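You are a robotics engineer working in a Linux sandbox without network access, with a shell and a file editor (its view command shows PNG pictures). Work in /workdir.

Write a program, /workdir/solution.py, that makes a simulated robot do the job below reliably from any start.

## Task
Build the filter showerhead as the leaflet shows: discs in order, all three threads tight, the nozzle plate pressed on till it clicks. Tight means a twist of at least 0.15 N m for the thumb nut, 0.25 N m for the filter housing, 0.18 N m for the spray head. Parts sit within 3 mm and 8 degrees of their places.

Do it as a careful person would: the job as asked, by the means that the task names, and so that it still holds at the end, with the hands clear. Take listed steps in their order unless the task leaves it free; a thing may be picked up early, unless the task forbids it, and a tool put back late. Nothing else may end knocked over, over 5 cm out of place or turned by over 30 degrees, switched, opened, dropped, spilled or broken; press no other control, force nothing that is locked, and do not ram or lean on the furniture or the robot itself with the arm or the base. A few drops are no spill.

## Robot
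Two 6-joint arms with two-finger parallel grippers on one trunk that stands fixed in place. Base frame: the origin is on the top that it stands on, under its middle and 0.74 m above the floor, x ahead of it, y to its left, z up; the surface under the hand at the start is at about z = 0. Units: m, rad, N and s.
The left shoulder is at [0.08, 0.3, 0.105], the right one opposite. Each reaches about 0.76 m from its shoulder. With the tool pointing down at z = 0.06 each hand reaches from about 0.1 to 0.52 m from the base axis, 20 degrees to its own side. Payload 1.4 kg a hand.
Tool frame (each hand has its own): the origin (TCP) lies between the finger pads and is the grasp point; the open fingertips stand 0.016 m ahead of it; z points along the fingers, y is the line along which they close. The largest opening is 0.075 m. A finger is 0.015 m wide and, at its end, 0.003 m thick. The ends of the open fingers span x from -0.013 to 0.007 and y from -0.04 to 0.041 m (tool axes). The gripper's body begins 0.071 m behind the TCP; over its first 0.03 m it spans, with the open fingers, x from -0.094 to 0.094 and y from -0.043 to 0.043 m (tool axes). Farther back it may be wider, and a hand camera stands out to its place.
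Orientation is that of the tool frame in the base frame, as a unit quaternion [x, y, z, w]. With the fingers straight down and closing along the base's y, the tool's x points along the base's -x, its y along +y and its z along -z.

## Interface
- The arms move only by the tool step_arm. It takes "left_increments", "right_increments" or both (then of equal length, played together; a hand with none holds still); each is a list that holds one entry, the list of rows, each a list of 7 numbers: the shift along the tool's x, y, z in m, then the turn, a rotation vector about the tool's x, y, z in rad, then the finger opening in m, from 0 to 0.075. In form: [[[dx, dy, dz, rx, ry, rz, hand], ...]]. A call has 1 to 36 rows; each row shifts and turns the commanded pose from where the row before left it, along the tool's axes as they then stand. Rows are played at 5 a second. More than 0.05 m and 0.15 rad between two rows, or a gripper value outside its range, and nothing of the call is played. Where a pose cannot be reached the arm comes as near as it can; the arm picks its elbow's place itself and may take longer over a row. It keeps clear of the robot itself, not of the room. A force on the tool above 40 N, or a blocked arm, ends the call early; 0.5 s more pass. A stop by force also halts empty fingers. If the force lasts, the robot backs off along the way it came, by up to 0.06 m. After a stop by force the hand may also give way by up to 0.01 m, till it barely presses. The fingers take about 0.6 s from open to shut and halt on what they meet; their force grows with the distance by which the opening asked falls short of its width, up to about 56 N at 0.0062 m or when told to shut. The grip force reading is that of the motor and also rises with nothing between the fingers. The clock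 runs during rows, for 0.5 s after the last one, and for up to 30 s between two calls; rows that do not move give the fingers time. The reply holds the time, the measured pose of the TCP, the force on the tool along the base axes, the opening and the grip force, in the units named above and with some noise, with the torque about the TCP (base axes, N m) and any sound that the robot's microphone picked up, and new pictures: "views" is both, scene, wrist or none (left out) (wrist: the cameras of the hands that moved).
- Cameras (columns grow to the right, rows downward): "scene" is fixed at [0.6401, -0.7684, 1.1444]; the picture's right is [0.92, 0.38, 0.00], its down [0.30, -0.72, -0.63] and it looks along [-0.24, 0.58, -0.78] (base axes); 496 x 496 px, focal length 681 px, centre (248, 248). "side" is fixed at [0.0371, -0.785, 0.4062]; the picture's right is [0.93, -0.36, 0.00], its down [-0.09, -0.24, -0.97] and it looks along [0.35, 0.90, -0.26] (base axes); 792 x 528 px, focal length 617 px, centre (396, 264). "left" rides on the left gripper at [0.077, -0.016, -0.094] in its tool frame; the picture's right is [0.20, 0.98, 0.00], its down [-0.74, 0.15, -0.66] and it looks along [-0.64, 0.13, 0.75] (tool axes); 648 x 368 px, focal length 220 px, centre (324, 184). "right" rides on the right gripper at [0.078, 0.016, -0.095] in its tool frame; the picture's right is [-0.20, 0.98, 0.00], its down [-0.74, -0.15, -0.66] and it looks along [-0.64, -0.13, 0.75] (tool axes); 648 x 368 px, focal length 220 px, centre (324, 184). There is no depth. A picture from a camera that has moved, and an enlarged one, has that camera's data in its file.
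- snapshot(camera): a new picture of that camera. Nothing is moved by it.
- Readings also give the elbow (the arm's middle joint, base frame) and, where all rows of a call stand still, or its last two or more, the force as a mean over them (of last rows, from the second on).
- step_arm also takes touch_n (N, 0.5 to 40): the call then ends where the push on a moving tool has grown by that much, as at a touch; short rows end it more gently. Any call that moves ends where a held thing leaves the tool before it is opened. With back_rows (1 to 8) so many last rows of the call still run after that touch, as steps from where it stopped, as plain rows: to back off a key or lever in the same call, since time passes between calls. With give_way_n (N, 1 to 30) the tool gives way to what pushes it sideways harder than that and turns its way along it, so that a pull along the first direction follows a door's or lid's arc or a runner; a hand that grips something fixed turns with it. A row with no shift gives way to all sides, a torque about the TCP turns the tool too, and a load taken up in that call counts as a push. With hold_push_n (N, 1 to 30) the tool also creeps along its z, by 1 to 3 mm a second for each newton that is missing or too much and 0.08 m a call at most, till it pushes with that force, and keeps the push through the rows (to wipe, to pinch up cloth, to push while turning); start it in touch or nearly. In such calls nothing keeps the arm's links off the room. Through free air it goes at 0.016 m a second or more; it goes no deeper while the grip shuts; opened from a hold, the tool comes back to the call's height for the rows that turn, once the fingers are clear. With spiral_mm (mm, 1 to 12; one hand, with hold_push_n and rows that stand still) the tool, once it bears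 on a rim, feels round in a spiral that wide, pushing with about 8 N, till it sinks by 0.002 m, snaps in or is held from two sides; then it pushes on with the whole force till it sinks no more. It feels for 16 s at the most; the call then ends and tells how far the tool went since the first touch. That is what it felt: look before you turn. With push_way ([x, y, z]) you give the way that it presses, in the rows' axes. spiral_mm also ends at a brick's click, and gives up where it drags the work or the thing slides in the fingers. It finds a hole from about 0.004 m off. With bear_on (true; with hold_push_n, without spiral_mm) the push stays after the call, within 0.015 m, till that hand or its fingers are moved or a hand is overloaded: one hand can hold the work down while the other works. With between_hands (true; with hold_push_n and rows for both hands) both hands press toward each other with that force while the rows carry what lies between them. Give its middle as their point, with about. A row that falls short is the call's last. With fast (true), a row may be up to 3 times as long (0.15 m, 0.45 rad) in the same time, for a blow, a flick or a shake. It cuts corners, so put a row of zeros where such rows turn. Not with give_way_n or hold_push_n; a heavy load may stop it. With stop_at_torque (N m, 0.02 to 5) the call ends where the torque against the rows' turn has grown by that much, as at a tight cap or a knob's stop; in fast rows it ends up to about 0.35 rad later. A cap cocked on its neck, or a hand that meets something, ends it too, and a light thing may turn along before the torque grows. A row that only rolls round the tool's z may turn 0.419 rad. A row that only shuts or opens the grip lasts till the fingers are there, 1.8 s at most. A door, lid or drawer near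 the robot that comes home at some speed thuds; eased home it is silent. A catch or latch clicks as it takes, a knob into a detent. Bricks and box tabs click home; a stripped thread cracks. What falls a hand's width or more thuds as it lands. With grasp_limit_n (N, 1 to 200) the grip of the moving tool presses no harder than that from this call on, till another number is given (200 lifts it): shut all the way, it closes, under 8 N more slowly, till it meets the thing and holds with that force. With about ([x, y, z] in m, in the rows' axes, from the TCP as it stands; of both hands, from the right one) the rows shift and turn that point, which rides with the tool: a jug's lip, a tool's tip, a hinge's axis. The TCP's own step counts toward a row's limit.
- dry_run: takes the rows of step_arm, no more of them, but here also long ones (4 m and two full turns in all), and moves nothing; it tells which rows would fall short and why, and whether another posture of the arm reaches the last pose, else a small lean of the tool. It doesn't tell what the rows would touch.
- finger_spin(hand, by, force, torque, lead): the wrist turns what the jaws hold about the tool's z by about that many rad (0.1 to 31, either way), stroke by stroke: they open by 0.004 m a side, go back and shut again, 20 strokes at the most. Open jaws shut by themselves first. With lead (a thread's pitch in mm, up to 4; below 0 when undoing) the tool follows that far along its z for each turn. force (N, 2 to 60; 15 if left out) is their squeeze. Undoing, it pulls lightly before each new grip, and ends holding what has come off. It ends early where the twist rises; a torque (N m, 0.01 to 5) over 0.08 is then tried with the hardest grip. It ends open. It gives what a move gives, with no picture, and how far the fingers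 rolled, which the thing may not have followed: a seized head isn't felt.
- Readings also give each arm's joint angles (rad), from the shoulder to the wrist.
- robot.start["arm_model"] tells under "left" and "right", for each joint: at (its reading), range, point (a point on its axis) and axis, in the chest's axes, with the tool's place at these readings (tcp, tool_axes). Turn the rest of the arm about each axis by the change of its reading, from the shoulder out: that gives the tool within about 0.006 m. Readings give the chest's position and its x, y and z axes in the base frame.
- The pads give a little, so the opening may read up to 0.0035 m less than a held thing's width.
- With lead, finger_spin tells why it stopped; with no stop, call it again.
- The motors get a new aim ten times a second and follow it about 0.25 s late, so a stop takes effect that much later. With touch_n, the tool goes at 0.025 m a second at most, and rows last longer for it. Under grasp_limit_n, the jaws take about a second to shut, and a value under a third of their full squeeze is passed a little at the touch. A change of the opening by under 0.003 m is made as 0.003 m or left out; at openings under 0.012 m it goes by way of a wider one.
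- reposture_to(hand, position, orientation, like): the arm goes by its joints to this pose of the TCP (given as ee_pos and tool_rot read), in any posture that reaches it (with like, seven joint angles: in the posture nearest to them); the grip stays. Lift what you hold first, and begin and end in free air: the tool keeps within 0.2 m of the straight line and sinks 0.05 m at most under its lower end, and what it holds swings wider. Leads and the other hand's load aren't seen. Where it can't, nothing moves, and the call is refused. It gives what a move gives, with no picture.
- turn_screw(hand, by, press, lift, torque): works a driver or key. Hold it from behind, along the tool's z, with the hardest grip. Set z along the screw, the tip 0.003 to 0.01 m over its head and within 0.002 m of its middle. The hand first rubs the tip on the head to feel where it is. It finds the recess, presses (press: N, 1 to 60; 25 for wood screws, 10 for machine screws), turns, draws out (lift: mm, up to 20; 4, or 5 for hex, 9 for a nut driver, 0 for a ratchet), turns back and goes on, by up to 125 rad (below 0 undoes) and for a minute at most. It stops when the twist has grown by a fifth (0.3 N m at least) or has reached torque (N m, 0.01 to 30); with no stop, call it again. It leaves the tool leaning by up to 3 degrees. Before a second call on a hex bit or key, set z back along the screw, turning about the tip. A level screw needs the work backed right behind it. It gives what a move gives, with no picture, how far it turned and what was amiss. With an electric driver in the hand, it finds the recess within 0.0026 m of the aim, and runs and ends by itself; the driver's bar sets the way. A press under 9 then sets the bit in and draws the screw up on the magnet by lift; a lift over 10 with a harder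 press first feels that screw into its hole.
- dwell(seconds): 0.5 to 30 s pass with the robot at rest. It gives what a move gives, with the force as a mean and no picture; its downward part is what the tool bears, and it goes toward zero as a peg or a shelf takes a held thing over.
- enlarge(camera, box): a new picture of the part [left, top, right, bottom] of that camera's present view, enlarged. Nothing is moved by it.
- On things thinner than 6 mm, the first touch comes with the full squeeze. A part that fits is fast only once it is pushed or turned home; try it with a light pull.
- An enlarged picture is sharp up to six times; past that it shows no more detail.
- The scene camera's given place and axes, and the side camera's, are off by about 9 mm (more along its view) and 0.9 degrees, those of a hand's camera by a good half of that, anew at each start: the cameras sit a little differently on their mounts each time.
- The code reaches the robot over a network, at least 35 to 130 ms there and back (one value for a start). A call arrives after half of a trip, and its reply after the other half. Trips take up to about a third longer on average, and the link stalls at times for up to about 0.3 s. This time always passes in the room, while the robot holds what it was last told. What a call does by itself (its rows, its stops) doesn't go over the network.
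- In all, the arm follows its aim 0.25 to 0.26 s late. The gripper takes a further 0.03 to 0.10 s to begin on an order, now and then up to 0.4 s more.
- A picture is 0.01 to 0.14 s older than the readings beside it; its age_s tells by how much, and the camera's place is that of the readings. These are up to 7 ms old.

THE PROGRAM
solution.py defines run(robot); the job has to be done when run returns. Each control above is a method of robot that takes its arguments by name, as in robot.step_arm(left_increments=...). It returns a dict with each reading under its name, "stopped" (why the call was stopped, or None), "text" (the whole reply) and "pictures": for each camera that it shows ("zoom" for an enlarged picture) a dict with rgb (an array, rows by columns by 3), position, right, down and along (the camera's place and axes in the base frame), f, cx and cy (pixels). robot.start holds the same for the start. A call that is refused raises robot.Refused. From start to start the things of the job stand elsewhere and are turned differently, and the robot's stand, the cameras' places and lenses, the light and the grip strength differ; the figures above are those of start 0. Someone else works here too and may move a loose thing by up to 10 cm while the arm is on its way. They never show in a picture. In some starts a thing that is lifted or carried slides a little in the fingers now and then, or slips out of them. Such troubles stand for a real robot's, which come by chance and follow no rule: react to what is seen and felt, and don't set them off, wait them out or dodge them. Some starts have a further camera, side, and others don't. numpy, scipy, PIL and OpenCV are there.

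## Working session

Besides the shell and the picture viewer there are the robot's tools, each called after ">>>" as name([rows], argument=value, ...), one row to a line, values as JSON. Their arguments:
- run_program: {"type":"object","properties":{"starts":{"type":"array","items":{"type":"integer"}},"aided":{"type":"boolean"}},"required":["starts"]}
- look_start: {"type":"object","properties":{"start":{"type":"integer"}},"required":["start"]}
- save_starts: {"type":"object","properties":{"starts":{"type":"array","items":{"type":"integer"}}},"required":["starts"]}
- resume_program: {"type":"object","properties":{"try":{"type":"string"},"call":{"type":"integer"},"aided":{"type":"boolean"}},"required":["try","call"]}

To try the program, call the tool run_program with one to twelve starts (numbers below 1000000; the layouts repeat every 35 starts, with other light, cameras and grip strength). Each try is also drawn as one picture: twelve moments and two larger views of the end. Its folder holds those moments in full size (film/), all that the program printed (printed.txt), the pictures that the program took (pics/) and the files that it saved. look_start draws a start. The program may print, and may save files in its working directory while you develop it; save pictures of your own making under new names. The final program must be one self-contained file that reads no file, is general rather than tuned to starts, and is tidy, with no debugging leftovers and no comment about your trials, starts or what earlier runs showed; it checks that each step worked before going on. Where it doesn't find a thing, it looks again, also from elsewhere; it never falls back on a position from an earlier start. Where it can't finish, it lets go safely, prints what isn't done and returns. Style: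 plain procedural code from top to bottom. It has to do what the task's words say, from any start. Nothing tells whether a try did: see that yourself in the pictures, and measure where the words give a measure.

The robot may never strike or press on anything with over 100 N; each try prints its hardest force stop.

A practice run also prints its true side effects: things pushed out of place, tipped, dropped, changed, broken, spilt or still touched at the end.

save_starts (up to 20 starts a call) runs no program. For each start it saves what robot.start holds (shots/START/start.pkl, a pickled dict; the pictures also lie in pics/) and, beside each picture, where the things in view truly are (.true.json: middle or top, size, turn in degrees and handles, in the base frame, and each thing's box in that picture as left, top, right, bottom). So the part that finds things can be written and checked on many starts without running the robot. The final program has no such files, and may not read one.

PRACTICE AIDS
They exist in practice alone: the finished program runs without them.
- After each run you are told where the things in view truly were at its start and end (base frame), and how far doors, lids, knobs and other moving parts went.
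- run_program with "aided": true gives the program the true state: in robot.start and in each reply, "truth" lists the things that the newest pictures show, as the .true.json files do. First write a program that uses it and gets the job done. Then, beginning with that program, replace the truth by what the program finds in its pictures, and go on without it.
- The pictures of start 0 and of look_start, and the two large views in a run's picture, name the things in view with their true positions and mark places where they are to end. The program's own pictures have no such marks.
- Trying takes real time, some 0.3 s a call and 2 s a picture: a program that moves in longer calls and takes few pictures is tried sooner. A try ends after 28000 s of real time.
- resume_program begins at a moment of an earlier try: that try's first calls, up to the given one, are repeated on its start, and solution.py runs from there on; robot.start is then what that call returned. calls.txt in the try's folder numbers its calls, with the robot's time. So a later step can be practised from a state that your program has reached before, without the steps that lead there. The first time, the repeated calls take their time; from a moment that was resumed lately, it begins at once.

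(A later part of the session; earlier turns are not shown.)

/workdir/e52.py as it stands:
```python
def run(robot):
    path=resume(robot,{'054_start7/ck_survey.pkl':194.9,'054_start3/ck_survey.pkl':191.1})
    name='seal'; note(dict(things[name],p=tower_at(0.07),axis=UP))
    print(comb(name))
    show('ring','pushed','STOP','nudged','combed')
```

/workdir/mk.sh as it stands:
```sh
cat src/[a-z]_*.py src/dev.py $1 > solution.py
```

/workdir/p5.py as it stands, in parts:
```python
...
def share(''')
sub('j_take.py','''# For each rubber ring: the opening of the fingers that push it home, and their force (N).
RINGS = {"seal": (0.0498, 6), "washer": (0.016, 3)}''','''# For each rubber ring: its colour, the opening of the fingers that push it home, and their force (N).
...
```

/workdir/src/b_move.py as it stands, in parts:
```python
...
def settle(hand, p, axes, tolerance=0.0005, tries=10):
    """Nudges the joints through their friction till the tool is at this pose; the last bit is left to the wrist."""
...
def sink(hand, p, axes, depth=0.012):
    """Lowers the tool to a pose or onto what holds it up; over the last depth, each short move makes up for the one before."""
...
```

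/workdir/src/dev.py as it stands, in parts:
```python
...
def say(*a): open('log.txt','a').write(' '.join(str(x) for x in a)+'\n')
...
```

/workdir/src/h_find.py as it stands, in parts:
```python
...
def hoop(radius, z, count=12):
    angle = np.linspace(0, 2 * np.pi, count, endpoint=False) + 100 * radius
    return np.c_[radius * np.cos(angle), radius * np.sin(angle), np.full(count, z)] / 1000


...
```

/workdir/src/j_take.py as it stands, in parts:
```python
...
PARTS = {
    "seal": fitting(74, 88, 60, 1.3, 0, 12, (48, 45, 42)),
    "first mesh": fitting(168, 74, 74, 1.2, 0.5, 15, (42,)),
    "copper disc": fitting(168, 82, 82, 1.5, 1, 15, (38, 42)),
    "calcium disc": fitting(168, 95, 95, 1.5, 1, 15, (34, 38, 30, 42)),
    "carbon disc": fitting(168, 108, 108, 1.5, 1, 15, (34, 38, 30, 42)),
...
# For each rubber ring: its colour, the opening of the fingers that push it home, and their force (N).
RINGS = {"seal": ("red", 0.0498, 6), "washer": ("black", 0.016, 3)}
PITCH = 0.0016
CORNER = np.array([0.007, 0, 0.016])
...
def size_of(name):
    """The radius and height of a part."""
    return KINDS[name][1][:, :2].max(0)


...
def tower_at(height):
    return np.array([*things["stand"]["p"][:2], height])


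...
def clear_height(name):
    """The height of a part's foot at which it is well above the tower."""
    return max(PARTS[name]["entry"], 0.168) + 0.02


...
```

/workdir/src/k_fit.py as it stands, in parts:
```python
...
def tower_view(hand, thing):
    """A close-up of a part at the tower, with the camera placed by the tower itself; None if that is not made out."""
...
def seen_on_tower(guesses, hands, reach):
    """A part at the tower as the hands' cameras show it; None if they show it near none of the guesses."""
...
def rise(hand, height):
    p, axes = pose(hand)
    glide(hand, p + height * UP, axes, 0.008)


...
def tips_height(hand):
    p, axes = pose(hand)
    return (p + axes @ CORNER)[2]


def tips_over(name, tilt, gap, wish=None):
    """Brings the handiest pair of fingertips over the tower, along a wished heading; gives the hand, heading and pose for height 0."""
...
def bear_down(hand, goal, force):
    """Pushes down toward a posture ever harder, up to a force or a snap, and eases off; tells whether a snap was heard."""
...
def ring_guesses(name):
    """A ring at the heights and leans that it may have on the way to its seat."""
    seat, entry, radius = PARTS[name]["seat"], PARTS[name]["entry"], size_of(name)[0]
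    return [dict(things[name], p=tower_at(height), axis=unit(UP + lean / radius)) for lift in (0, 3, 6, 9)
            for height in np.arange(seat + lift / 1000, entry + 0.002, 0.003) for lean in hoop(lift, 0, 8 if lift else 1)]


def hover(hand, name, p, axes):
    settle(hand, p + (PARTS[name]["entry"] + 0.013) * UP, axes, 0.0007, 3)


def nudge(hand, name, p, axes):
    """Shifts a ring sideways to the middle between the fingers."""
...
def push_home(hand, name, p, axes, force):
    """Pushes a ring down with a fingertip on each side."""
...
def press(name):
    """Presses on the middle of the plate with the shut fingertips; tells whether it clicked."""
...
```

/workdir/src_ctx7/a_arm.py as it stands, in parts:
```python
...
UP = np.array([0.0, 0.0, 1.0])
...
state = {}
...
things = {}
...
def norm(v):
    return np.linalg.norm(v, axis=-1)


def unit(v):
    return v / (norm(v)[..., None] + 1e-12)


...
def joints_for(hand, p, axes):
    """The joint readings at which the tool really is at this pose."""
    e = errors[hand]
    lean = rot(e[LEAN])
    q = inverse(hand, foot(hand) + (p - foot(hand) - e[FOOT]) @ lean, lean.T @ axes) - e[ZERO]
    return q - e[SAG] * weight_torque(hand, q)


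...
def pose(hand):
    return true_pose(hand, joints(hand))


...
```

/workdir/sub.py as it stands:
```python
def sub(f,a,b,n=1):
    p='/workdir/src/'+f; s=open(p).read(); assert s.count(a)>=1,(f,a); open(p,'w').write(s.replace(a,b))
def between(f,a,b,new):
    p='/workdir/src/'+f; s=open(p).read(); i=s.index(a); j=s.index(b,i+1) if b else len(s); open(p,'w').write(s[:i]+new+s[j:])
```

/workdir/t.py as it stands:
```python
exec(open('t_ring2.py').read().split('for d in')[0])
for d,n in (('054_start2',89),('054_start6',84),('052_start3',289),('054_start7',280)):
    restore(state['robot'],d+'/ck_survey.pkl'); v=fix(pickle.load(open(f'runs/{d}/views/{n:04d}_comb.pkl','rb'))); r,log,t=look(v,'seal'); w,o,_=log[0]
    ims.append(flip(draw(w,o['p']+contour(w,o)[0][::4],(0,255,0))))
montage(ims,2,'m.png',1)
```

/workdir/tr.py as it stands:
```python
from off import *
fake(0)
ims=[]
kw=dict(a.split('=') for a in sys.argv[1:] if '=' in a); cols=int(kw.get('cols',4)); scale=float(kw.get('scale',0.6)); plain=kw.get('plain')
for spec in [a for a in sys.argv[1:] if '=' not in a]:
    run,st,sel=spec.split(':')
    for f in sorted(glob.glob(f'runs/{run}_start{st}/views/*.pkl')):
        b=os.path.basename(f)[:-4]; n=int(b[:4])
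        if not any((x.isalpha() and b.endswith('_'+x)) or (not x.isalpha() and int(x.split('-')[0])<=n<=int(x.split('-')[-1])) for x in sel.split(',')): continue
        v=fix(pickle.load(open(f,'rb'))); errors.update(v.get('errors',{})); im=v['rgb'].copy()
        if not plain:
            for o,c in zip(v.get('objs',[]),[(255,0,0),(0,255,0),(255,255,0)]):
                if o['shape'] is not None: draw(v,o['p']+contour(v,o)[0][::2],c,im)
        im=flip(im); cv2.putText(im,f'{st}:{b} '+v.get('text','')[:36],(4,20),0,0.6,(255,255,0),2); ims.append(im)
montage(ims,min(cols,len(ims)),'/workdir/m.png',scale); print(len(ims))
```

View /workdir/m.png

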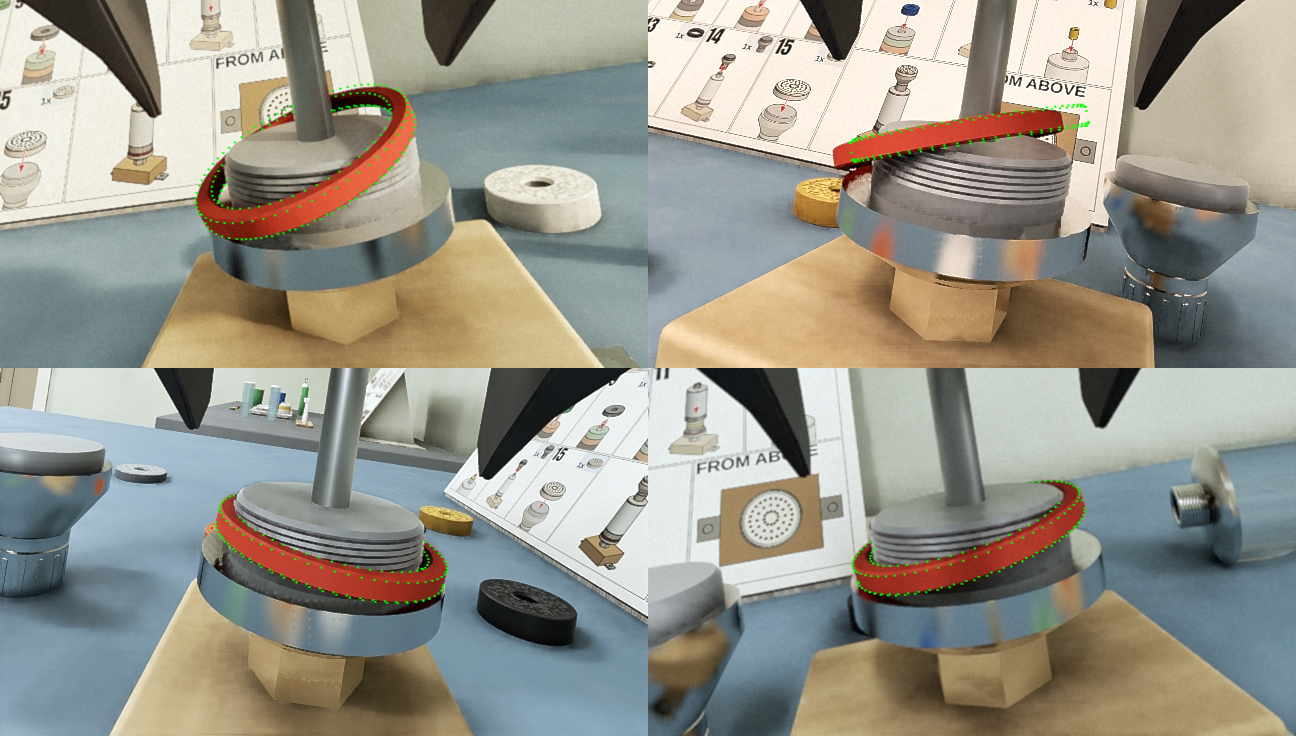

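>>> resume_program(try="054_start3", call=80, aided=true)

```text
start 3: the program ran to its end; ended at 703 s after 388 calls; force stops 0; side effects: none; picture: runs/059_start3/film.png
truly, at the start (base frame, m): housing seal middle [0.265, 0.067, 0.02], turned -135.0 degrees; mesh screen middle [0.555, 0.459, 0.004], turned -16.0 degrees; copper filter disc middle [0.74, 0.249, 0.007], turned -42.0 degrees; calcium filter disc middle [0.394, 0.397, 0.007], turned -140.0 degrees; carbon filter disc middle [0.605, 0.135, 0.007], turned -70.0 degrees; clay filter disc middle [0.524, 0.27, 0.007], turned -133.0 degrees; zeolite filter disc middle [0.3, 0.194, 0.007], turned 58.0 degrees; mesh screen middle [0.641, 0.248, 0.004], turned -117.0 degrees; flow limiter middle [0.267, -0.111, 0.01], turned 127.0 degrees; rubber washer middle [0.217, 0.02, 0.019], turned -132.0 degrees; thumb nut middle [0.652, 0.366, 0.007], turned 66.0 degrees; filter housing middle [0.161, -0.137, 0.029], turned -101.0 degrees; spray head middle [0.409, 0.28, 0.031], turned -140.0 degrees; nozzle plate middle [0.335, -0.009, 0.007], turned 178.0 degrees; masking tape middle [0.262, -0.488, 0.013], turned -140.0 degrees
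truly, at the end (base frame, m): housing seal middle [0.432, 0.134, 0.068], turned -110.0 degrees; mesh screen middle [0.555, 0.459, 0.004], turned -16.0 degrees; copper filter disc middle [0.74, 0.249, 0.007], turned -42.0 degrees; calcium filter disc middle [0.394, 0.397, 0.007], turned -140.0 degrees; carbon filter disc middle [0.605, 0.135, 0.007], turned -70.0 degrees; clay filter disc middle [0.524, 0.27, 0.007], turned -133.0 degrees; zeolite filter disc middle [0.3, 0.194, 0.007], turned 58.0 degrees; mesh screen middle [0.641, 0.248, 0.004], turned -117.0 degrees; flow limiter middle [0.267, -0.111, 0.01], turned 127.0 degrees; rubber washer middle [0.217, 0.02, 0.019], turned -132.0 degrees; thumb nut middle [0.652, 0.366, 0.007], turned 66.0 degrees; filter housing middle [0.161, -0.137, 0.029], turned -101.0 degrees; spray head middle [0.409, 0.28, 0.031], turned -140.0 degrees; nozzle plate middle [0.335, -0.009, 0.007], turned 178.0 degrees; masking tape middle [0.262, -0.488, 0.013], turned -140.0 degrees; leaflet middle [0.819, 0.108, 0.133], turned -132.0 degrees
1 [ 1.3 -1.8  0. ]
  ring 1 nudge left [36. 42.] 11.1 [ 1.1 -1.2  0. ]
  nudged [ 0.9 -1.2 60.9] n85 F [-2.   2.5  1.5] w 0.0607 g 18.0
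  ring 1 push left [36. 44.] 11.0 [ 1.2 -1.2  0. ]
  combed [ 1.8 -1.3 75.8]
  pushed 6 [73.8, 72.2] n113 F [-0.8 -3.4 12.6] w 0.0497 g 0.0
  ring 1 check left [36. 47.] 11.0 [ 1.2 -1.1  0. ]
  ring 2 nudge left [36. 44.] 11.1 [ 1.2 -1.2  0. ]
  nudged [ 1.  -0.8 61. ] n138 F [-3.5 -0.2  3. ] w 0.0607 g 17.3
  ring 2 push left [36. 55.] 10.8 [ 1.5 -1.   0. ]
  combed [ 1.  -0.3 72.7]
  pushed 6 [71.1, 69.8] n169 F [-0.2  1.   6.9] w 0.0497 g 0.1
  ring 2 check left [36. 60.] 9.3 [ 1.1 -0.6  0. ]
  ring 3 nudge left [42. 67.] 9.2 [ 1.2 -0.5  0. ]
  nudged [ 1.6 -0.9 62.4] n192 F [-0.4 -1.2  0.1] w 0.059 g 0.5
  ring 3 push left [ 42. 111.] 9.3 [ 0.4 -0.   0. ]
  combed [ 0.8  1.1 72.4]
  pushed 9 [70.3, 69.9, 67.1] n218 F [ 2.1  0.2 11. ] w 0.0499 g 1.4
  ring 3 check left [ 42. 116.] 9.6 [0.5 0.3 0. ]
  ring 4 nudge left [-60.   9.] 9.2 [ 0.4 -0.1  0. ]
  nudged [-0.5 -0.2 62.9] n241 F [-0.9 -0.2  0.2] w 0.0592 g 1.1
  ring 4 push left [-60.  89.] 8.7 [ 1.9 -0.   0. ]
  combed [ 1.5 -0.8 74.4]
  pushed 9 [73.1, 72.0, 70.8] n265 F [-1.5  3.4 13.1] w 0.0499 g 0.1
  ring 4 check left [-60. 116.] 9.6 [1.3 0.6 0. ]
  ring 5 nudge left [-60.  91.] 8.7 [1.9 0.  0. ]
  ring 5 push left [-60. 111.] 9.6 [1.4 0.5 0. ]
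  combed [ 1.9 -1.1 74.6]
  pushed 9 [72.8, 72.1, 70.8] n301 F [ 0.9  1.2 12.4] w 0.0499 g 0.0
  ring 5 check left [-60.  87.] 8.5 [ 1.9 -0.1  0. ]
  ring 6 nudge left [-66.  81.] 8.3 [ 1.9 -0.3  0. ]
  ring 6 push left [-66. 109.] 9.6 [1.4 0.5 0. ]
  combed [ 2.7 -0.8 74.6]
  pushed 9 [73.2, 72.0, 70.7] n336 F [-0.1  2.1 12.9] w 0.0499 g 0.0
  ring 6 check left [-66. 106.] 9.3 [1.4 0.4 0. ]
  ring 7 nudge left [-60. 115.] 9.6 [1.3 0.6 0. ]
  ring 7 push left [-60. 112.] 9.6 [1.4 0.6 0. ]
  combed [ 2.4 -2.2 74.7]
  pushed 9 [73.4, 71.9, 70.7] n367 F [-1.3  2.  12.6] w 0.0499 g 0.0
  ring 7 check left [-60.  88.] 8.6 [ 1.9 -0.1  0. ]
  ring 8 nudge left [-66.  80.] 8.3 [ 2.  -0.3  0. ]
  ring 8 push left [-66.  86.] 8.6 [ 1.8 -0.1  0. ]
  combed [ 1.3 -1.2 74.4]
  pushed 9 [72.9, 71.7, 70.6] n404 F [-0.8  1.4 13.2] w 0.0499 g 0.0
  ring 8 check left [-66. 109.] 9.4 [1.4 0.5 0. ]
  ring 9 nudge left [-60.  94.] 8.8 [1.8 0.1 0. ]
  ring 9 push left [-60.  95.] 8.8 [1.7 0.1 0. ]
  combed [ 1.9 -0.1 74.7]
  pushed 9 [73.2, 72.0, 70.9] n439 F [-1.5  2.6 13.2] w 0.0499 g 0.1
  ring 9 check left [-60. 120.] 9.7 [1.3 0.7 0. ]
```

>>> resume_program(try="054_start7", call=83, aided=true)

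```text
start 7: the program ran to its end; ended at 353 s after 119 calls; force stops 0; side effects: none; picture: runs/060_start7/film.png
truly, at the start (base frame, m): housing seal middle [0.29, -0.165, 0.02], turned -90.0 degrees; mesh screen middle [0.215, 0.116, 0.004], turned 172.0 degrees; copper filter disc middle [0.394, 0.29, 0.007], turned -133.0 degrees; calcium filter disc middle [0.272, 0.276, 0.007], turned 45.0 degrees; carbon filter disc middle [0.494, 0.024, 0.007], turned 119.0 degrees; clay filter disc middle [0.34, 0.419, 0.007], turned 132.0 degrees; zeolite filter disc middle [0.263, -0.074, 0.007], turned -92.0 degrees; mesh screen middle [0.497, 0.189, 0.004], turned 32.0 degrees; flow limiter middle [0.224, -0.001, 0.01], turned 31.0 degrees; rubber washer middle [0.29, -0.23, 0.02], turned -90.0 degrees; filter housing middle [0.465, -0.185, 0.029], turned 103.0 degrees; spray head middle [0.384, 0.094, 0.031], turned 178.0 degrees; nozzle plate middle [0.502, -0.38, 0.007], turned -119.0 degrees; leaflet middle [0.66, 0.247, 0.133], turned -91.0 degrees; masking tape middle [0.68, -0.56, 0.013], turned -95.0 degrees
truly, at the end (base frame, m): housing seal middle [0.36, 0.0, 0.063], turned -48.0 degrees; mesh screen middle [0.215, 0.116, 0.004], turned 172.0 degrees; copper filter disc middle [0.394, 0.29, 0.007], turned -133.0 degrees; calcium filter disc middle [0.272, 0.276, 0.007], turned 45.0 degrees; carbon filter disc middle [0.494, 0.024, 0.007], turned 119.0 degrees; clay filter disc middle [0.34, 0.419, 0.007], turned 132.0 degrees; mesh screen middle [0.497, 0.189, 0.004], turned 32.0 degrees; flow limiter middle [0.224, -0.001, 0.01], turned 31.0 degrees; thumb nut middle [0.284, 0.092, 0.007], turned -58.0 degrees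; filter housing middle [0.465, -0.185, 0.029], turned 103.0 degrees; spray head middle [0.384, 0.094, 0.031], turned 178.0 degrees; nozzle plate middle [0.502, -0.38, 0.007], turned -119.0 degrees; leaflet middle [0.66, 0.247, 0.133], turned -91.0 degrees
True
  ring 0 nudge right [ 42. 217.] 12.9 [-1.6  2.2  0. ]
  ring 0 push right [ 42. 214.] 12.8 [-1.5  2.2  0. ]
  combed [ 1.   1.2 77.3]
  pushed 6 [75.3, 66.5] n88 F [0.3 0.8 8. ] w 0.0499 g 0.1
  ring 0 check right [ 42. 179.] 7.1 [0.  1.3 0. ]
  ring 1 nudge right [  0. 130.] 7.0 [1.1 0.9 0. ]
  ring 1 push right [  0. 134.] 7.1 [1. 1. 0.]
  combed [ 1.6  1.4 71.5]
  pushed 6 [69.0, 66.2] n126 F [0.2 0.9 8.4] w 0.0499 g 0.1
  ring 1 check right [ 0. 69.] 4.2 [0.3 0.2 0. ]
  ring 2 nudge right [ 66. 135.] 4.4 [-0.  0.  0.]
  ring 2 push right [ 66. 135.] 4.2 [0.1 0.2 0. ]
  combed [ 1.4  1.8 69.7]
  pushed 9 [68.5, 64.8, 63.3] n169 F [-1.4  0.7  9.9] w 0.05 g 0.3
  ring 2 check right [ 66. 253.] 1.3 [-0.7  0.2  0. ]
```

```bash
cd /workdir && grep -E "tower|TRUE" runs/059_start3/log.txt | cut -c1-90 | paste - - | cut -c1-150 | head -32; python tr.py 059:3:60-70,115-135,400-460 cols=3 scale=0.75
```

```text
  tower 65 left 0.69 [ 0.6 -1.4 69. ] [ 3.6 -2. ] [ 0.1  0.4 -0.2]	  TRUE seal [432 133  72] tilt 4 yaw -111.0 size [0.059, 0.059, 0.005]
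  tower 73 left 0.60 [ 0.5 -0.9 69.1] [ 3.4 -1.9] [0.4 0.8 0.6]	  TRUE seal [432 133  72] tilt 4 yaw -111.0 size [0.059, 0.059, 0.005]
  tower 92 left 0.62 [ 0.6 -0.9 69.1] [ 3.4 -1.9] [ 0.4 -0.   0.3]	  TRUE seal [432 133  72] tilt 4 yaw -111.0 size [0.059, 0.059, 0.005]
  tower 118 left 0.63 [ 0.6 -0.8 69.1] [ 3.4 -1.8] [0.5 1.2 0.5]	  TRUE seal [432 133  72] tilt 4 yaw -111.0 size [0.059, 0.059, 0.005]
  tower 126 left 0.61 [ 0.6 -0.9 69.1] [ 3.4 -1.9] [0.8 1.  0.7]	  TRUE seal [432 133  72] tilt 4 yaw -111.0 size [0.059, 0.059, 0.005]
  tower 143 left 0.59 [ 0.9 -0.7 68.9] [ 3.3 -1.7] [ 0.5 -0.1  0.5]	  TRUE seal [432 133  72] tilt 4 yaw -111.0 size [0.059, 0.059, 0.005]
  tower 172 left 0.63 [ 0.4 -1.2 66.8] [3.8 3.1] [ 0.6 -0.3  0.9]	  TRUE seal [432 133  69] tilt 5 yaw -111.0 size [0.059, 0.059, 0.005]
  tower 181 left 0.64 [ 0.5 -1.  66.6] [4.  3.1] [0.7 0.9 0.6]	  TRUE seal [432 133  69] tilt 5 yaw -111.0 size [0.059, 0.059, 0.005]
  tower 197 left 0.68 [-0.3 -0.6 66.8] [3.9 3.2] [0.9 0.8 0.6]	  TRUE seal [431 134  69] tilt 5 yaw -110.0 size [0.059, 0.059, 0.005]
  tower 224 left 0.65 [-0.5 -0.7 65.5] [5.7 5.5] [0.7 0.8 0.6]	  TRUE seal [431 134  68] tilt 8 yaw -110.0 size [0.059, 0.059, 0.005]
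  tower 231 left 0.59 [-0.6 -0.9 65.2] [6.1 4.8] [0.8 1.  0.1]	  TRUE seal [431 134  68] tilt 8 yaw -110.0 size [0.059, 0.059, 0.005]
  tower 246 left 0.58 [ 0.8 -0.8 64.7] [6.2 4.5] [ 0.7  0.9 -0. ]	  TRUE seal [432 134  68] tilt 8 yaw -110.0 size [0.059, 0.059, 0.005]
  tower 268 left 0.68 [ 0.3 -0.3 65.5] [6.  5.5] [ 0.2 -0.7  0.3]	  TRUE seal [432 134  68] tilt 8 yaw -110.0 size [0.059, 0.059, 0.005]
  tower 277 left 0.59 [ 0.8 -0.7 64.8] [6.1 4.4] [ 0.2 -0.1 -0.1]	  TRUE seal [432 134  68] tilt 8 yaw -110.0 size [0.059, 0.059, 0.005]
  tower 281 left 0.69 [ 0.3 -0.4 65.4] [6.1 5.5] [ 0.7  0.9 -0.2]	  TRUE seal [432 134  68] tilt 8 yaw -110.0 size [0.059, 0.059, 0.005]
  tower 307 left 0.58 [ 0.9 -0.8 64.7] [6.1 4.3] [ 0.3 -0.1 -0.2]	  TRUE seal [432 134  68] tilt 8 yaw -110.0 size [0.059, 0.059, 0.005]
  tower 314 left 0.58 [ 0.9 -1.  64.5] [6.1 4.1] [ 1.1  0.9 -0. ]	  TRUE seal [432 134  68] tilt 8 yaw -110.0 size [0.059, 0.059, 0.005]
  tower 317 left 0.69 [ 0.3 -0.5 65.4] [6.  5.5] [ 0.8  1.1 -0.1]	  TRUE seal [432 134  68] tilt 8 yaw -110.0 size [0.059, 0.059, 0.005]
  tower 339 left 0.62 [ 0.4 -0.5 65.2] [6.1 5. ] [-0.1 -0.7  0.3]	  TRUE seal [432 134  68] tilt 8 yaw -110.0 size [0.059, 0.059, 0.005]
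  tower 346 left 0.69 [ 0.3 -0.3 65.4] [6.  5.5] [0.1 0.2 0.1]	  TRUE seal [432 134  68] tilt 8 yaw -110.0 size [0.059, 0.059, 0.005]
  tower 349 left 0.69 [ 0.3 -0.4 65.4] [6.  5.5] [ 0.4  0.7 -0.2]	  TRUE seal [432 134  68] tilt 8 yaw -110.0 size [0.059, 0.059, 0.005]
  tower 372 left 0.61 [ 0.8 -0.8 64.7] [6.1 4.5] [ 0.4  1.  -0.3]	  TRUE seal [432 134  68] tilt 8 yaw -110.0 size [0.059, 0.059, 0.005]
  tower 380 left 0.59 [ 0.9 -1.1 64.5] [6.1 4.1] [1.  1.1 0.1]	  TRUE seal [432 134  68] tilt 8 yaw -110.0 size [0.059, 0.059, 0.005]
  tower 385 left 0.60 [ 0.7 -0.9 64.7] [6.1 4.4] [ 0.9  1.6 -0.1]	  TRUE seal [432 134  68] tilt 8 yaw -110.0 size [0.059, 0.059, 0.005]
  tower 408 left 0.62 [ 0.3 -0.4 65.3] [6.1 5.2] [ 0.2  0.  -0.1]	  TRUE seal [432 134  68] tilt 8 yaw -110.0 size [0.059, 0.059, 0.005]
  tower 416 left 0.60 [ 0.7 -0.7 64.9] [6.1 4.6] [ 0.8  1.1 -0.2]	  TRUE seal [432 134  68] tilt 8 yaw -110.0 size [0.059, 0.059, 0.005]
  tower 420 left 0.60 [ 0.7 -0.7 64.9] [6.1 4.5] [ 0.4 -0.2 -0.2]	  TRUE seal [432 134  68] tilt 8 yaw -110.0 size [0.059, 0.059, 0.005]
  tower 442 left 0.70 [ 0.2 -0.2 65.5] [6.  5.5] [ 0.4 -0.9  0.3]	  TRUE seal [432 134  68] tilt 8 yaw -110.0 size [0.059, 0.059, 0.005]
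7
```

View /workdir/m.png

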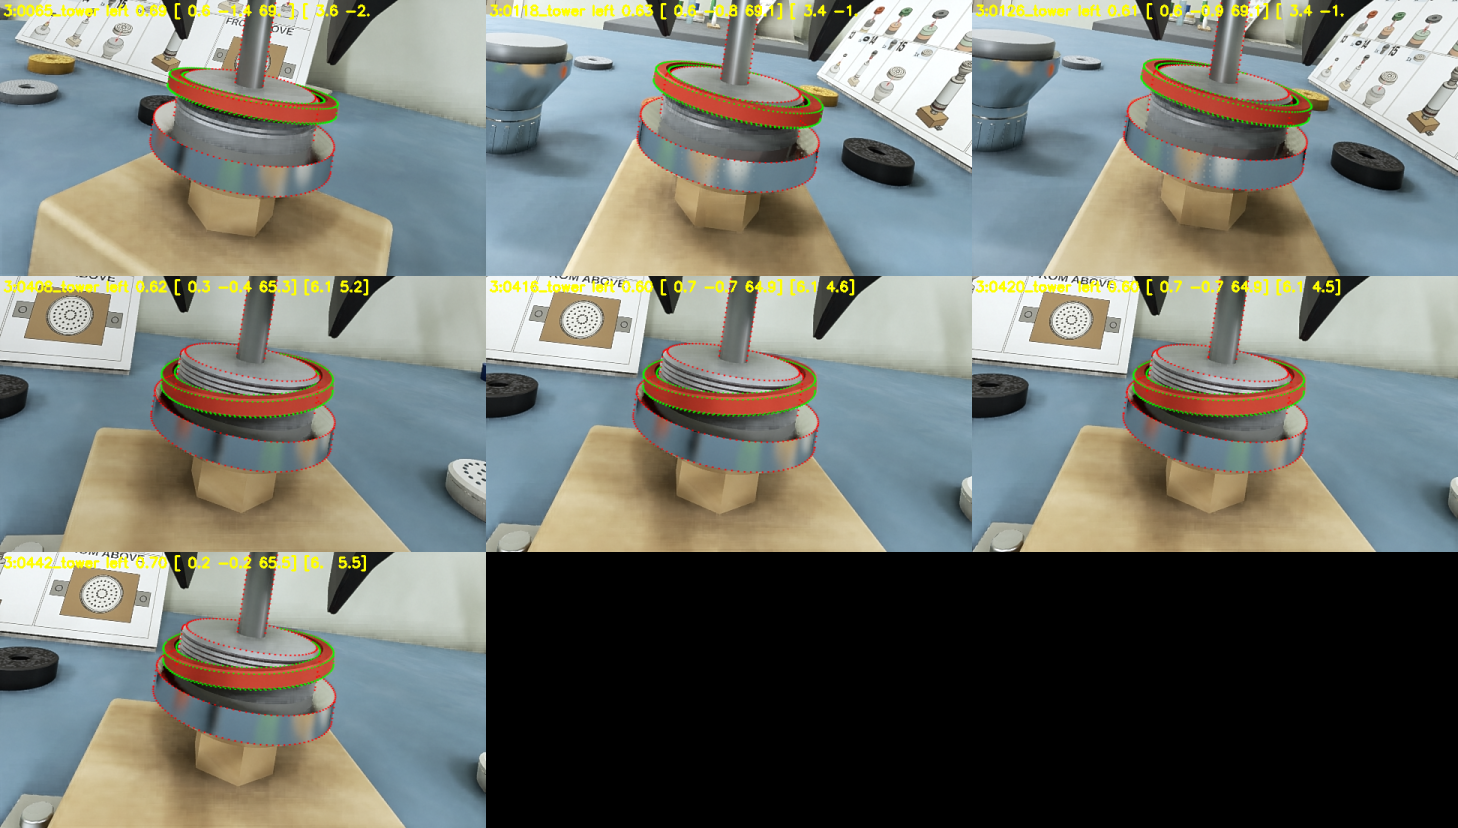

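```bash
cd /workdir && cat > ed.py <<'EOF'
from sub import *
between('k_fit.py','def ring_guesses(','def hover(','''def ring_guesses(name):
    """A ring at the heights and leans that it may have on the way to its seat."""
    seat, entry, radius = PARTS[name]["seat"], PARTS[name]["entry"], size_of(name)[0]
    return [dict(things[name], p=tower_at(height) + lift * radius * lean, axis=unit(UP + lean / radius)) for lift in (0, 3, 6, 9, 12)
            for height in np.arange(seat + lift / 1000, entry + 0.002, 0.003) for lean in hoop(lift, 0, 8 if lift else 1)]


''')
between('k_fit.py','def push_home(','def press(','''def push_home(hand, ring, p, axes, force):
    """Sets a fingertip on each side of a ring, checking their place in the picture, and pushes it down."""
    name, side, shift = ring["name"], axes[:, 1], state["askew", hand] @ axes[:, 1]
    for left in (3, 2, 1, 0):
        settle(hand, p + shift * side + (tips_height(hand) + 0.003) * UP, axes, 0.0005, 3)
        sink(hand, p + shift * side + (PARTS[name]["seat"] + 0.004) * UP, axes, 0.03)
        tower_view(hand, ring)
        miss = (p + state["askew", hand] - pose(hand)[0]) @ side
        say("  combed", round(tips_height(hand) * 1000, 1), "aim", round((p + axes @ CORNER - tower_at(0)) @ side * 1000, 1), "true", round((pose(hand)[0] + pose(hand)[1] @ CORNER - state["askew", hand] - tower_at(0)) @ side * 1000, 1), "ring", round((ring["p"] - tower_at(0)) @ side * 1000, 1), "lean", round(np.degrees(ring["axis"] @ side), 1))  # dev
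        if not left or abs(miss) < 0.0005 or tips_height(hand) < PARTS[name]["entry"] - 0.003:
            break
        shift += 0.7 * miss
    bear_down(hand, joints_for(hand, pose(hand)[0] - (tips_height(hand) - PARTS[name]["seat"] - 0.005) * UP, pose(hand)[1]), force)


def comb(name):
    """Pushes a ring down, each time at its highest side; tells whether it is then seen in its seat."""
    (_, gap, force), seat, outer = RINGS[name], PARTS[name]["seat"], size_of(name)[0]
    depth, wish, pushes, unseen, home = PARTS[name]["entry"] - seat, None, 0, 0, False
    for count in range(12):
        hand, heading, p, axes = tips_over(name, np.radians(50), gap, wish)
        for step in ("nudge", "push", "check"):
            hover(hand, name, p, axes)
            ring = seen_on_tower(ring_guesses(name), [hand], 4)
            unseen, wish = (unseen + 1) * (ring is None), heading + 1.2
            if unseen:
                break
            high, lean = ring["p"][2] + outer * norm(ring["axis"][:2]) - seat, ring["axis"] @ axes[:, 1]
            home = pushes > 0 and high < min(0.0018 + 0.0002 * count, 0.003)
            if norm(ring["axis"][:2]) > 0.03:
                wish = np.arctan2(ring["axis"][1], ring["axis"][0]) + np.pi / 2
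            say("  ring", count, step, hand, np.degrees([heading, wish]).round(), round(high * 1000, 1), np.round(np.degrees(ring["axis"][:2])))  # dev
            if home or (not count and norm(ring["axis"][:2]) > 1.2 * abs(lean) + 0.03):
                break
            if step == "nudge" and high > depth - 0.0005:
                nudge(hand, name, p + (state["askew", hand] @ axes[:, 1]) * axes[:, 1], axes)
            if step == "push":
                most = 0.0015 if high > depth - 0.002 else 0.0005
                push_home(hand, ring, p + np.clip(0.007 * lean, -most, most) * axes[:, 1], axes, force + 3 * (pushes > 1))
                pushes += 1
        rise(hand, clear_height(name) - tips_height(hand))
        if home or unseen > 2:
            break
    return home


''')
EOF
python ed.py; sh mk.sh e52.py; python t.py
```

```text
(no output)
```

>>> resume_program(try="054_start3", call=80, aided=true)

```text
start 3: the program ran to its end; ended at 557 s after 314 calls; force stops 0; side effects: none; picture: runs/061_start3/film.png
truly, at the start (base frame, m): housing seal middle [0.265, 0.067, 0.02], turned -135.0 degrees; mesh screen middle [0.555, 0.459, 0.004], turned -16.0 degrees; copper filter disc middle [0.74, 0.249, 0.007], turned -42.0 degrees; calcium filter disc middle [0.394, 0.397, 0.007], turned -140.0 degrees; carbon filter disc middle [0.605, 0.135, 0.007], turned -70.0 degrees; clay filter disc middle [0.524, 0.27, 0.007], turned -133.0 degrees; zeolite filter disc middle [0.3, 0.194, 0.007], turned 58.0 degrees; mesh screen middle [0.641, 0.248, 0.004], turned -117.0 degrees; flow limiter middle [0.267, -0.111, 0.01], turned 127.0 degrees; rubber washer middle [0.217, 0.02, 0.019], turned -132.0 degrees; thumb nut middle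 [0.652, 0.366, 0.007], turned 66.0 degrees; filter housing middle [0.161, -0.137, 0.029], turned -101.0 degrees; spray head middle [0.409, 0.28, 0.031], turned -140.0 degrees; nozzle plate middle [0.335, -0.009, 0.007], turned 178.0 degrees; masking tape middle [0.262, -0.488, 0.013], turned -140.0 degrees
truly, at the end (base frame, m): housing seal middle [0.431, 0.133, 0.063], turned -112.0 degrees; mesh screen middle [0.555, 0.459, 0.004], turned -16.0 degrees; copper filter disc middle [0.74, 0.249, 0.007], turned -42.0 degrees; calcium filter disc middle [0.394, 0.397, 0.007], turned -140.0 degrees; carbon filter disc middle [0.605, 0.135, 0.007], turned -70.0 degrees; clay filter disc middle [0.524, 0.27, 0.007], turned -133.0 degrees; zeolite filter disc middle [0.3, 0.194, 0.007], turned 58.0 degrees; mesh screen middle [0.641, 0.248, 0.004], turned -117.0 degrees; flow limiter middle [0.267, -0.111, 0.01], turned 127.0 degrees; rubber washer middle [0.217, 0.02, 0.019], turned -132.0 degrees; thumb nut middle [0.652, 0.366, 0.007], turned 66.0 degrees; filter housing middle [0.161, -0.137, 0.029], turned -101.0 degrees; spray head middle [0.409, 0.28, 0.031], turned -140.0 degrees; nozzle plate middle [0.335, -0.009, 0.007], turned 178.0 degrees; masking tape middle [0.262, -0.488, 0.013], turned -140.0 degrees; leaflet middle [0.819, 0.108, 0.133], turned -132.0 degrees
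True
  ring 0 nudge left [-24.  60.] 11.2 [ 4. -2.]
  ring 1 nudge left [42. 63.] 11.1 [ 4. -2.]
  ring 1 push left [42. 64.] 10.9 [ 4. -2.]
  combed 76.4 aim -0.4 true -4.2 ring -1.1 lean -3.6
  combed 73.8 aim -0.4 true 2.6 ring -1.1 lean -3.6
  combed 73.5 aim -0.4 true -0.2 ring -1.1 lean -3.6
  combed 73.3 aim -0.4 true -0.4 ring -1.1 lean -3.6
  pushed 6 [68.9, 68.5] n152 F [0.7 1.6 6. ] w 0.0499 g 0.2
  ring 1 check left [ 42. 138.] 9.5 [5. 5.]
  ring 2 nudge left [-42. 129.] 8.6 [6. 4.]
  ring 2 push left [-42. 129.] 8.6 [6. 4.]
  combed 74.2 aim 0.5 true 1.7 ring -0.5 lean 7.0
  combed 74.2 aim 0.5 true 1.7 ring -0.5 lean 7.0
  combed 74.3 aim 0.5 true 1.7 ring -0.5 lean 7.0
  combed 74.8 aim 0.5 true -0.1 ring -0.5 lean 7.0
  pushed 6 [72.8, 71.6] n220 F [0.2 0.5 8.4] w 0.0497 g 0.1
  ring 2 check left [-42. 137.] 9.4 [5. 5.]
  ring 3 nudge left [-42. 137.] 9.3 [5. 5.]
  ring 3 push left [-42. 128.] 8.5 [6. 4.]
  combed 74.1 aim 0.5 true 1.7 ring -0.5 lean 6.9
  combed 74.2 aim 0.5 true 1.6 ring -0.5 lean 6.9
  combed 74.8 aim 0.5 true 0.4 ring -0.5 lean 6.9
  pushed 9 [72.8, 71.5, 69.8] n286 F [ 0.6  0.4 10.3] w 0.0497 g 0.1
  ring 3 check left [-42. 128.] 8.6 [6. 4.]
  ring 4 nudge left [-48. 127.] 8.4 [5. 4.]
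  ring 4 push left [-48. 129.] 8.6 [5. 4.]
  combed 74.4 aim 0.5 true 1.5 ring -0.5 lean 6.9
  combed 74.4 aim 0.5 true 1.6 ring -0.5 lean 6.9
  combed 74.6 aim 0.5 true 1.6 ring -0.5 lean 6.9
  combed 74.6 aim 0.5 true 1.5 ring -0.5 lean 6.9
  pushed 9 [73.1, 71.8, 62.3] n364 F [ 0.1  0.5 10.7] w 0.0499 g 0.0
  ring 4 check left [-48.  21.] 0.7 [-0. -1.]
```

>>> resume_program(try="054_start7", call=83, aided=true)

```text
start 7: the program ran to its end; ended at 765 s after 451 calls; force stops 0; side effects: none; picture: runs/062_start7/film.png
truly, at the start (base frame, m): housing seal middle [0.29, -0.165, 0.02], turned -90.0 degrees; mesh screen middle [0.215, 0.116, 0.004], turned 172.0 degrees; copper filter disc middle [0.394, 0.29, 0.007], turned -133.0 degrees; calcium filter disc middle [0.272, 0.276, 0.007], turned 45.0 degrees; carbon filter disc middle [0.494, 0.024, 0.007], turned 119.0 degrees; clay filter disc middle [0.34, 0.419, 0.007], turned 132.0 degrees; zeolite filter disc middle [0.263, -0.074, 0.007], turned -92.0 degrees; mesh screen middle [0.497, 0.189, 0.004], turned 32.0 degrees; flow limiter middle [0.224, -0.001, 0.01], turned 31.0 degrees; rubber washer middle [0.29, -0.23, 0.02], turned -90.0 degrees; filter housing middle [0.465, -0.185, 0.029], turned 103.0 degrees; spray head middle [0.384, 0.094, 0.031], turned 178.0 degrees; nozzle plate middle [0.502, -0.38, 0.007], turned -119.0 degrees; leaflet middle [0.66, 0.247, 0.133], turned -91.0 degrees; masking tape middle [0.68, -0.56, 0.013], turned -95.0 degrees
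truly, at the end (base frame, m): housing seal middle [0.359, 0.0, 0.064], turned -48.0 degrees; mesh screen middle [0.215, 0.116, 0.004], turned 172.0 degrees; copper filter disc middle [0.394, 0.29, 0.007], turned -133.0 degrees; calcium filter disc middle [0.272, 0.276, 0.007], turned 45.0 degrees; carbon filter disc middle [0.494, 0.024, 0.007], turned 119.0 degrees; clay filter disc middle [0.34, 0.419, 0.007], turned 132.0 degrees; zeolite filter disc middle [0.263, -0.074, 0.007], turned -92.0 degrees; mesh screen middle [0.497, 0.189, 0.004], turned 32.0 degrees; flow limiter middle [0.224, -0.001, 0.01], turned 31.0 degrees; rubber washer middle [0.29, -0.23, 0.02], turned -90.0 degrees; thumb nut middle [0.284, 0.092, 0.007], turned -58.0 degrees; filter housing middle [0.465, -0.185, 0.029], turned 103.0 degrees; spray head middle [0.384, 0.094, 0.031], turned 178.0 degrees; nozzle plate middle [0.502, -0.38, 0.007], turned -119.0 degrees; leaflet middle [0.66, 0.247, 0.133], turned -91.0 degrees
t [ 42. 213.] 12.8 [-7. 11.]
  combed 77.8 aim 1.5 true 0.5 ring 0.5 lean 12.4
  combed 77.5 aim 1.5 true 3.4 ring 0.5 lean 12.4
  combed 77.5 aim 1.5 true 2.4 ring 0.5 lean 12.4
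  combed 78.2 aim 1.5 true 1.0 ring 0.5 lean 12.4
  pushed 6 [70.1, 68.4] n128 F [1.1 1.4 8. ] w 0.0506 g 3.2
  ring 0 check right [ 42. 213.] 12.9 [-7. 11.]
  ring 1 nudge right [ 36. 213.] 12.8 [-7. 11.]
  ring 1 push right [ 36. 212.] 12.7 [-7. 11.]
  combed 75.1 aim 1.5 true -2.1 ring 0.6 lean 12.8
  combed 75.0 aim 1.5 true -1.4 ring 0.6 lean 12.8
  combed 75.1 aim 1.5 true -1.1 ring 0.6 lean 12.8
  combed 74.6 aim 1.5 true -1.1 ring 0.6 lean 12.8
  pushed 6 [72.5, 71.3] n214 F [-1.6 -0.6  7.6] w 0.0506 g 3.2
  ring 1 check right [ 36. 214.] 13.4 [-7. 11.]
  ring 2 nudge right [ 36. 214.] 13.3 [-7. 11.]
  ring 2 push right [ 36. 214.] 13.3 [-7. 11.]
  combed 78.9 aim 1.5 true 0.7 ring 0.8 lean 13.3
  combed 78.8 aim 1.5 true 0.6 ring 0.8 lean 13.3
  combed 78.9 aim 1.5 true 1.2 ring 0.8 lean 13.3
  pushed 9 [76.9, 69.1, 67.3] n274 F [ 1.7  0.5 10.1] w 0.0502 g 2.0
  ring 2 check right [ 36. 212.] 11.4 [-6. 10.]
  ring 3 nudge right [ 36. 212.] 11.5 [-6. 10.]
  ring 3 push right [ 36. 212.] 11.4 [-6. 10.]
  combed 76.9 aim 0.5 true 0.0 ring 0.4 lean 11.2
  pushed 9 [69.6, 68.2, 66.5] n306 F [1.  0.  8.5] w 0.0502 g 2.0
  ring 3 check right [ 36. 211.] 11.2 [-6. 10.]
  ring 4 nudge right [ 30. 211.] 11.5 [-6. 10.]
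  ring 4 push right [ 30. 211.] 11.5 [-6. 10.]
  combed 77.8 aim 0.5 true 1.4 ring 0.3 lean 11.2
  combed 77.2 aim 0.5 true 0.9 ring 0.3 lean 11.2
  pushed 9 [72.9, 67.7, 65.5] n359 F [ 2.  -0.4  9.2] w 0.0506 g 3.4
  ring 4 check right [ 30. 209.] 11.2 [-5. 10.]
  ring 5 nudge right [ 30. 208.] 11.1 [-5. 10.]
  ring 5 push right [ 30. 208.] 11.1 [-5. 10.]
  combed 76.9 aim 0.5 true -0.6 ring 0.2 lean 10.8
  combed 76.8 aim 0.5 true 0.2 ring 0.2 lean 10.8
  pushed 9 [72.4, 67.9, 65.9] n411 F [1.4 0.  8.4] w 0.0504 g 2.4
  ring 5 check right [ 30. 198.] 8.9 [-2.  8.]
  ring 6 nudge right [ 18. 196.] 8.8 [-2.  8.]
  ring 6 push right [ 18. 196.] 8.9 [-2.  8.]
  combed 75.4 aim 0.5 true 1.0 ring 0.0 lean 8.3
  pushed 9 [70.7, 66.7, 64.7] n449 F [0.2 0.4 9.9] w 0.0499 g 0.2
  ring 6 check right [18. 79.] 3.9 [ 4. -1.]
  ring 7 nudge right [78. 74.] 4.2 [ 4. -1.]
  ring 7 push right [78. 77.] 4.1 [ 4. -1.]
  combed 65.8 aim -0.5 true -1.0 ring 1.2 lean -4.2
  pushed 9 [65.7, 64.6, 63.8] n502 F [-0.8 -0.4 10.4] w 0.0499 g 0.1
  ring 7 check right [ 78. 147.] 1.1 [ 1. -0.]
```

```bash
cd /workdir && cat > ed.py <<'EOF'
from sub import *
sub('k_fit.py','''(tips_height(hand) + 0.003) * UP, axes, 0.0005, 3)''','''(tips_height(hand) + 0.005) * UP, axes, 0.0005, 3)''')
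sub('k_fit.py','''abs(miss) < 0.0005 or''','''abs(miss) < 0.0006 or''')
sub('k_fit.py','''    bear_down(hand, joints_for(hand, pose(hand)[0] - (tips_height(hand) - PARTS[name]["seat"] - 0.005) * UP, pose(hand)[1]), force)''',
'''    bear_down(hand, joints_for(hand, p + shift * side + (PARTS[name]["seat"] + 0.005) * UP, axes), force)''')
sub('k_fit.py','''                most = 0.0015 if high > depth - 0.002 else 0.0005
                push_home(hand, ring, p + np.clip(0.007 * lean, -most, most) * axes[:, 1], axes, force + 3 * (pushes > 1))''',
'''                most = 0.0025 if high > depth - 0.004 else (0.0014, 0.0008, 0.0018)[pushes % 3]
                push_home(hand, ring, p + np.clip(0.02 * lean, -most, most) * axes[:, 1], axes, force + 3 * (pushes > 1))''')
sub('j_take.py','0.0498, 6)','0.0498, 9)')
EOF
python ed.py; sed -i "s/show('ring','pushed','STOP','nudged','combed')/show('pushed','STOP','nudged','combed',*[f'ring {k} check' for k in range(12)])/" e52.py; sed -i "s#'054_start3/ck_survey.pkl':191.1#'054_start3/ck_survey.pkl':191.1,'052_start3/ck_survey.pkl':T#" e52.py; grep -n "" runs/052_start3/calls.txt | sed -n 255,262p | cut -c1-150; grep -E "comb |pushed" runs/052_start3/log.txt | cut -c1-60
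```

```text
255:255 402.5 s step_arm
256:256 403.7 s step_arm
257:257 409.2 s step_arm
258:258 412.7 s step_arm
259:259 412.8 s enlarge
260:260 414.2 s step_arm
261:261 415.6 s step_arm
262:262 416.5 s step_arm
  comb 87 left 0.72 [ 0.   1.4 -0.7]
  pushed 6 66.4 n115 F [ 1.1 -0.5  7.5] w 0.0519 g 0.2
  comb 123 left 0.76 [-0.2 -0.3  0.2]
  pushed 6 64.9 n166 F [-0.2 -0.1  7. ] w 0.0524 g 2.0
  comb 174 left 0.69 [ 0.4  0.9 -0.7]
  pushed 6 65.8 n197 F [0.  0.7 9.2] w 0.0519 g 0.1
  comb 205 left 0.74 [ 0.5  1.  -0. ]
  pushed 9 62.2 n252 F [-1.8 -0.8 11.9] w 0.0517 g 0.1
  comb 259 left 0.74 [ 0.2  1.4 -0.3]
  pushed 6 65.9 n280 F [ 0.  -0.3  7.3] w 0.0517 g 0.2
  comb 289 left 0.76 [0.4 0.2 0.3]
  pushed 9 62.4 n332 F [0.3 1.7 8. ] w 0.0519 g 0.0
  comb 339 left 0.70 [ 0.5  1.4 -0.7]
  pushed 6 65.9 n366 F [-0.6  1.4  8.6] w 0.0519 g 0.1
```

```bash
cd /workdir && sed -i "s#pkl':T#pkl':402.5#" e52.py && sh mk.sh e52.py && cat e52.py
```

```text
def run(robot):
    path=resume(robot,{'054_start7/ck_survey.pkl':194.9,'054_start3/ck_survey.pkl':191.1,'052_start3/ck_survey.pkl':402.5})
    name='seal'; note(dict(things[name],p=tower_at(0.07),axis=UP))
    print(comb(name))
    show('pushed','STOP','nudged','combed',*[f'ring {k} check' for k in range(12)])
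```

>>> resume_program(try="054_start3", call=80)

```text
start 3: the program ran to its end; ended at 609 s after 340 calls; force stops 1, the hardest at 40 N; side effects: none; picture: runs/063_start3/film.png
truly, at the start (base frame, m): housing seal middle [0.265, 0.067, 0.02], turned -135.0 degrees; mesh screen middle [0.555, 0.459, 0.004], turned -16.0 degrees; copper filter disc middle [0.74, 0.249, 0.007], turned -42.0 degrees; calcium filter disc middle [0.394, 0.397, 0.007], turned -140.0 degrees; carbon filter disc middle [0.605, 0.135, 0.007], turned -70.0 degrees; clay filter disc middle [0.524, 0.27, 0.007], turned -133.0 degrees; zeolite filter disc middle [0.3, 0.194, 0.007], turned 58.0 degrees; mesh screen middle [0.641, 0.248, 0.004], turned -117.0 degrees; flow limiter middle [0.267, -0.111, 0.01], turned 127.0 degrees; rubber washer middle [0.217, 0.02, 0.019], turned -132.0 degrees; thumb nut middle [0.652, 0.366, 0.007], turned 66.0 degrees; filter housing middle [0.161, -0.137, 0.029], turned -101.0 degrees; spray head middle [0.409, 0.28, 0.031], turned -140.0 degrees; nozzle plate middle [0.335, -0.009, 0.007], turned 178.0 degrees; masking tape middle [0.262, -0.488, 0.013], turned -140.0 degrees
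truly, at the end (base frame, m): housing seal middle [0.43, 0.134, 0.063], turned -113.0 degrees; mesh screen middle [0.555, 0.459, 0.004], turned -16.0 degrees; copper filter disc middle [0.74, 0.249, 0.007], turned -42.0 degrees; calcium filter disc middle [0.394, 0.397, 0.007], turned -140.0 degrees; carbon filter disc middle [0.605, 0.135, 0.007], turned -70.0 degrees; clay filter disc middle [0.524, 0.27, 0.007], turned -133.0 degrees; zeolite filter disc middle [0.3, 0.194, 0.007], turned 58.0 degrees; mesh screen middle [0.641, 0.248, 0.004], turned -117.0 degrees; flow limiter middle [0.267, -0.111, 0.01], turned 127.0 degrees; rubber washer middle [0.217, 0.02, 0.019], turned -132.0 degrees; thumb nut middle [0.652, 0.366, 0.007], turned 66.0 degrees; filter housing middle [0.161, -0.137, 0.029], turned -101.0 degrees; spray head middle [0.409, 0.28, 0.031], turned -140.0 degrees; nozzle plate middle [0.335, -0.009, 0.007], turned 178.0 degrees; masking tape middle [0.262, -0.488, 0.013], turned -140.0 degrees; leaflet middle [0.819, 0.108, 0.133], turned -132.0 degrees
True
  combed 73.6 aim -1.2 true -1.5 ring -1.3 lean -3.3
  pushed 9 [72.5, 70.5, 66.3] n105 F [1.3 0.6 9.1] w 0.0499 g 0.1
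  ring 1 check left [ 42. 131.] 10.0 [7. 6.]
  combed 74.3 aim 2.5 true 4.7 ring -0.9 lean 9.9
  combed 74.3 aim 2.5 true 2.9 ring -0.9 lean 9.9
  pushed 9 [72.9, 71.8, 70.6] n159 F [-1.5  2.9 13.3] w 0.0497 g 0.1
  ring 2 check left [-48. 131.] 10.1 [7. 6.]
  combed 74.8 aim 2.5 true 2.1 ring -0.9 lean 9.9
  combed 74.4 aim 2.5 true 4.3 ring -0.9 lean 9.9
  combed 74.3 aim 2.5 true 2.4 ring -0.9 lean 9.9
  pushed 12 [72.9, 71.7, 70.4, 68.8] n228 F [ 0.   2.5 15.5] w 0.0497 g 0.1
  ring 3 check left [-48. 131.] 10.0 [7. 6.]
  combed 74.8 aim 2.5 true 3.9 ring -0.9 lean 10.0
  combed 74.6 aim 2.5 true 3.6 ring -0.9 lean 10.0
  combed 74.6 aim 2.5 true 2.2 ring -0.9 lean 10.0
  combed 74.4 aim 2.5 true 2.8 ring -0.9 lean 10.0
  pushed 12 [72.6, 71.4, 70.4, 69.0] n306 F [-2.7  3.7 17.7] w 0.0497 g 0.0
  ring 4 check left [-48. 130.] 10.0 [8. 6.]
  combed 74.9 aim 0.8 true 2.1 ring -0.9 lean 10.0
  combed 74.5 aim 0.8 true 2.1 ring -0.9 lean 10.0
  combed 75.0 aim 0.8 true 2.2 ring -0.9 lean 10.0
  combed 74.6 aim 0.8 true 2.1 ring -0.9 lean 10.0
STOP 390 stopped in row 4 (left hand): the force on the tool passed its limit at 40 N (the readings are from after the stop); the commanded pose is no  ring 5 check left [-48.  21.] -0.1 [ 0. -0.]
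```

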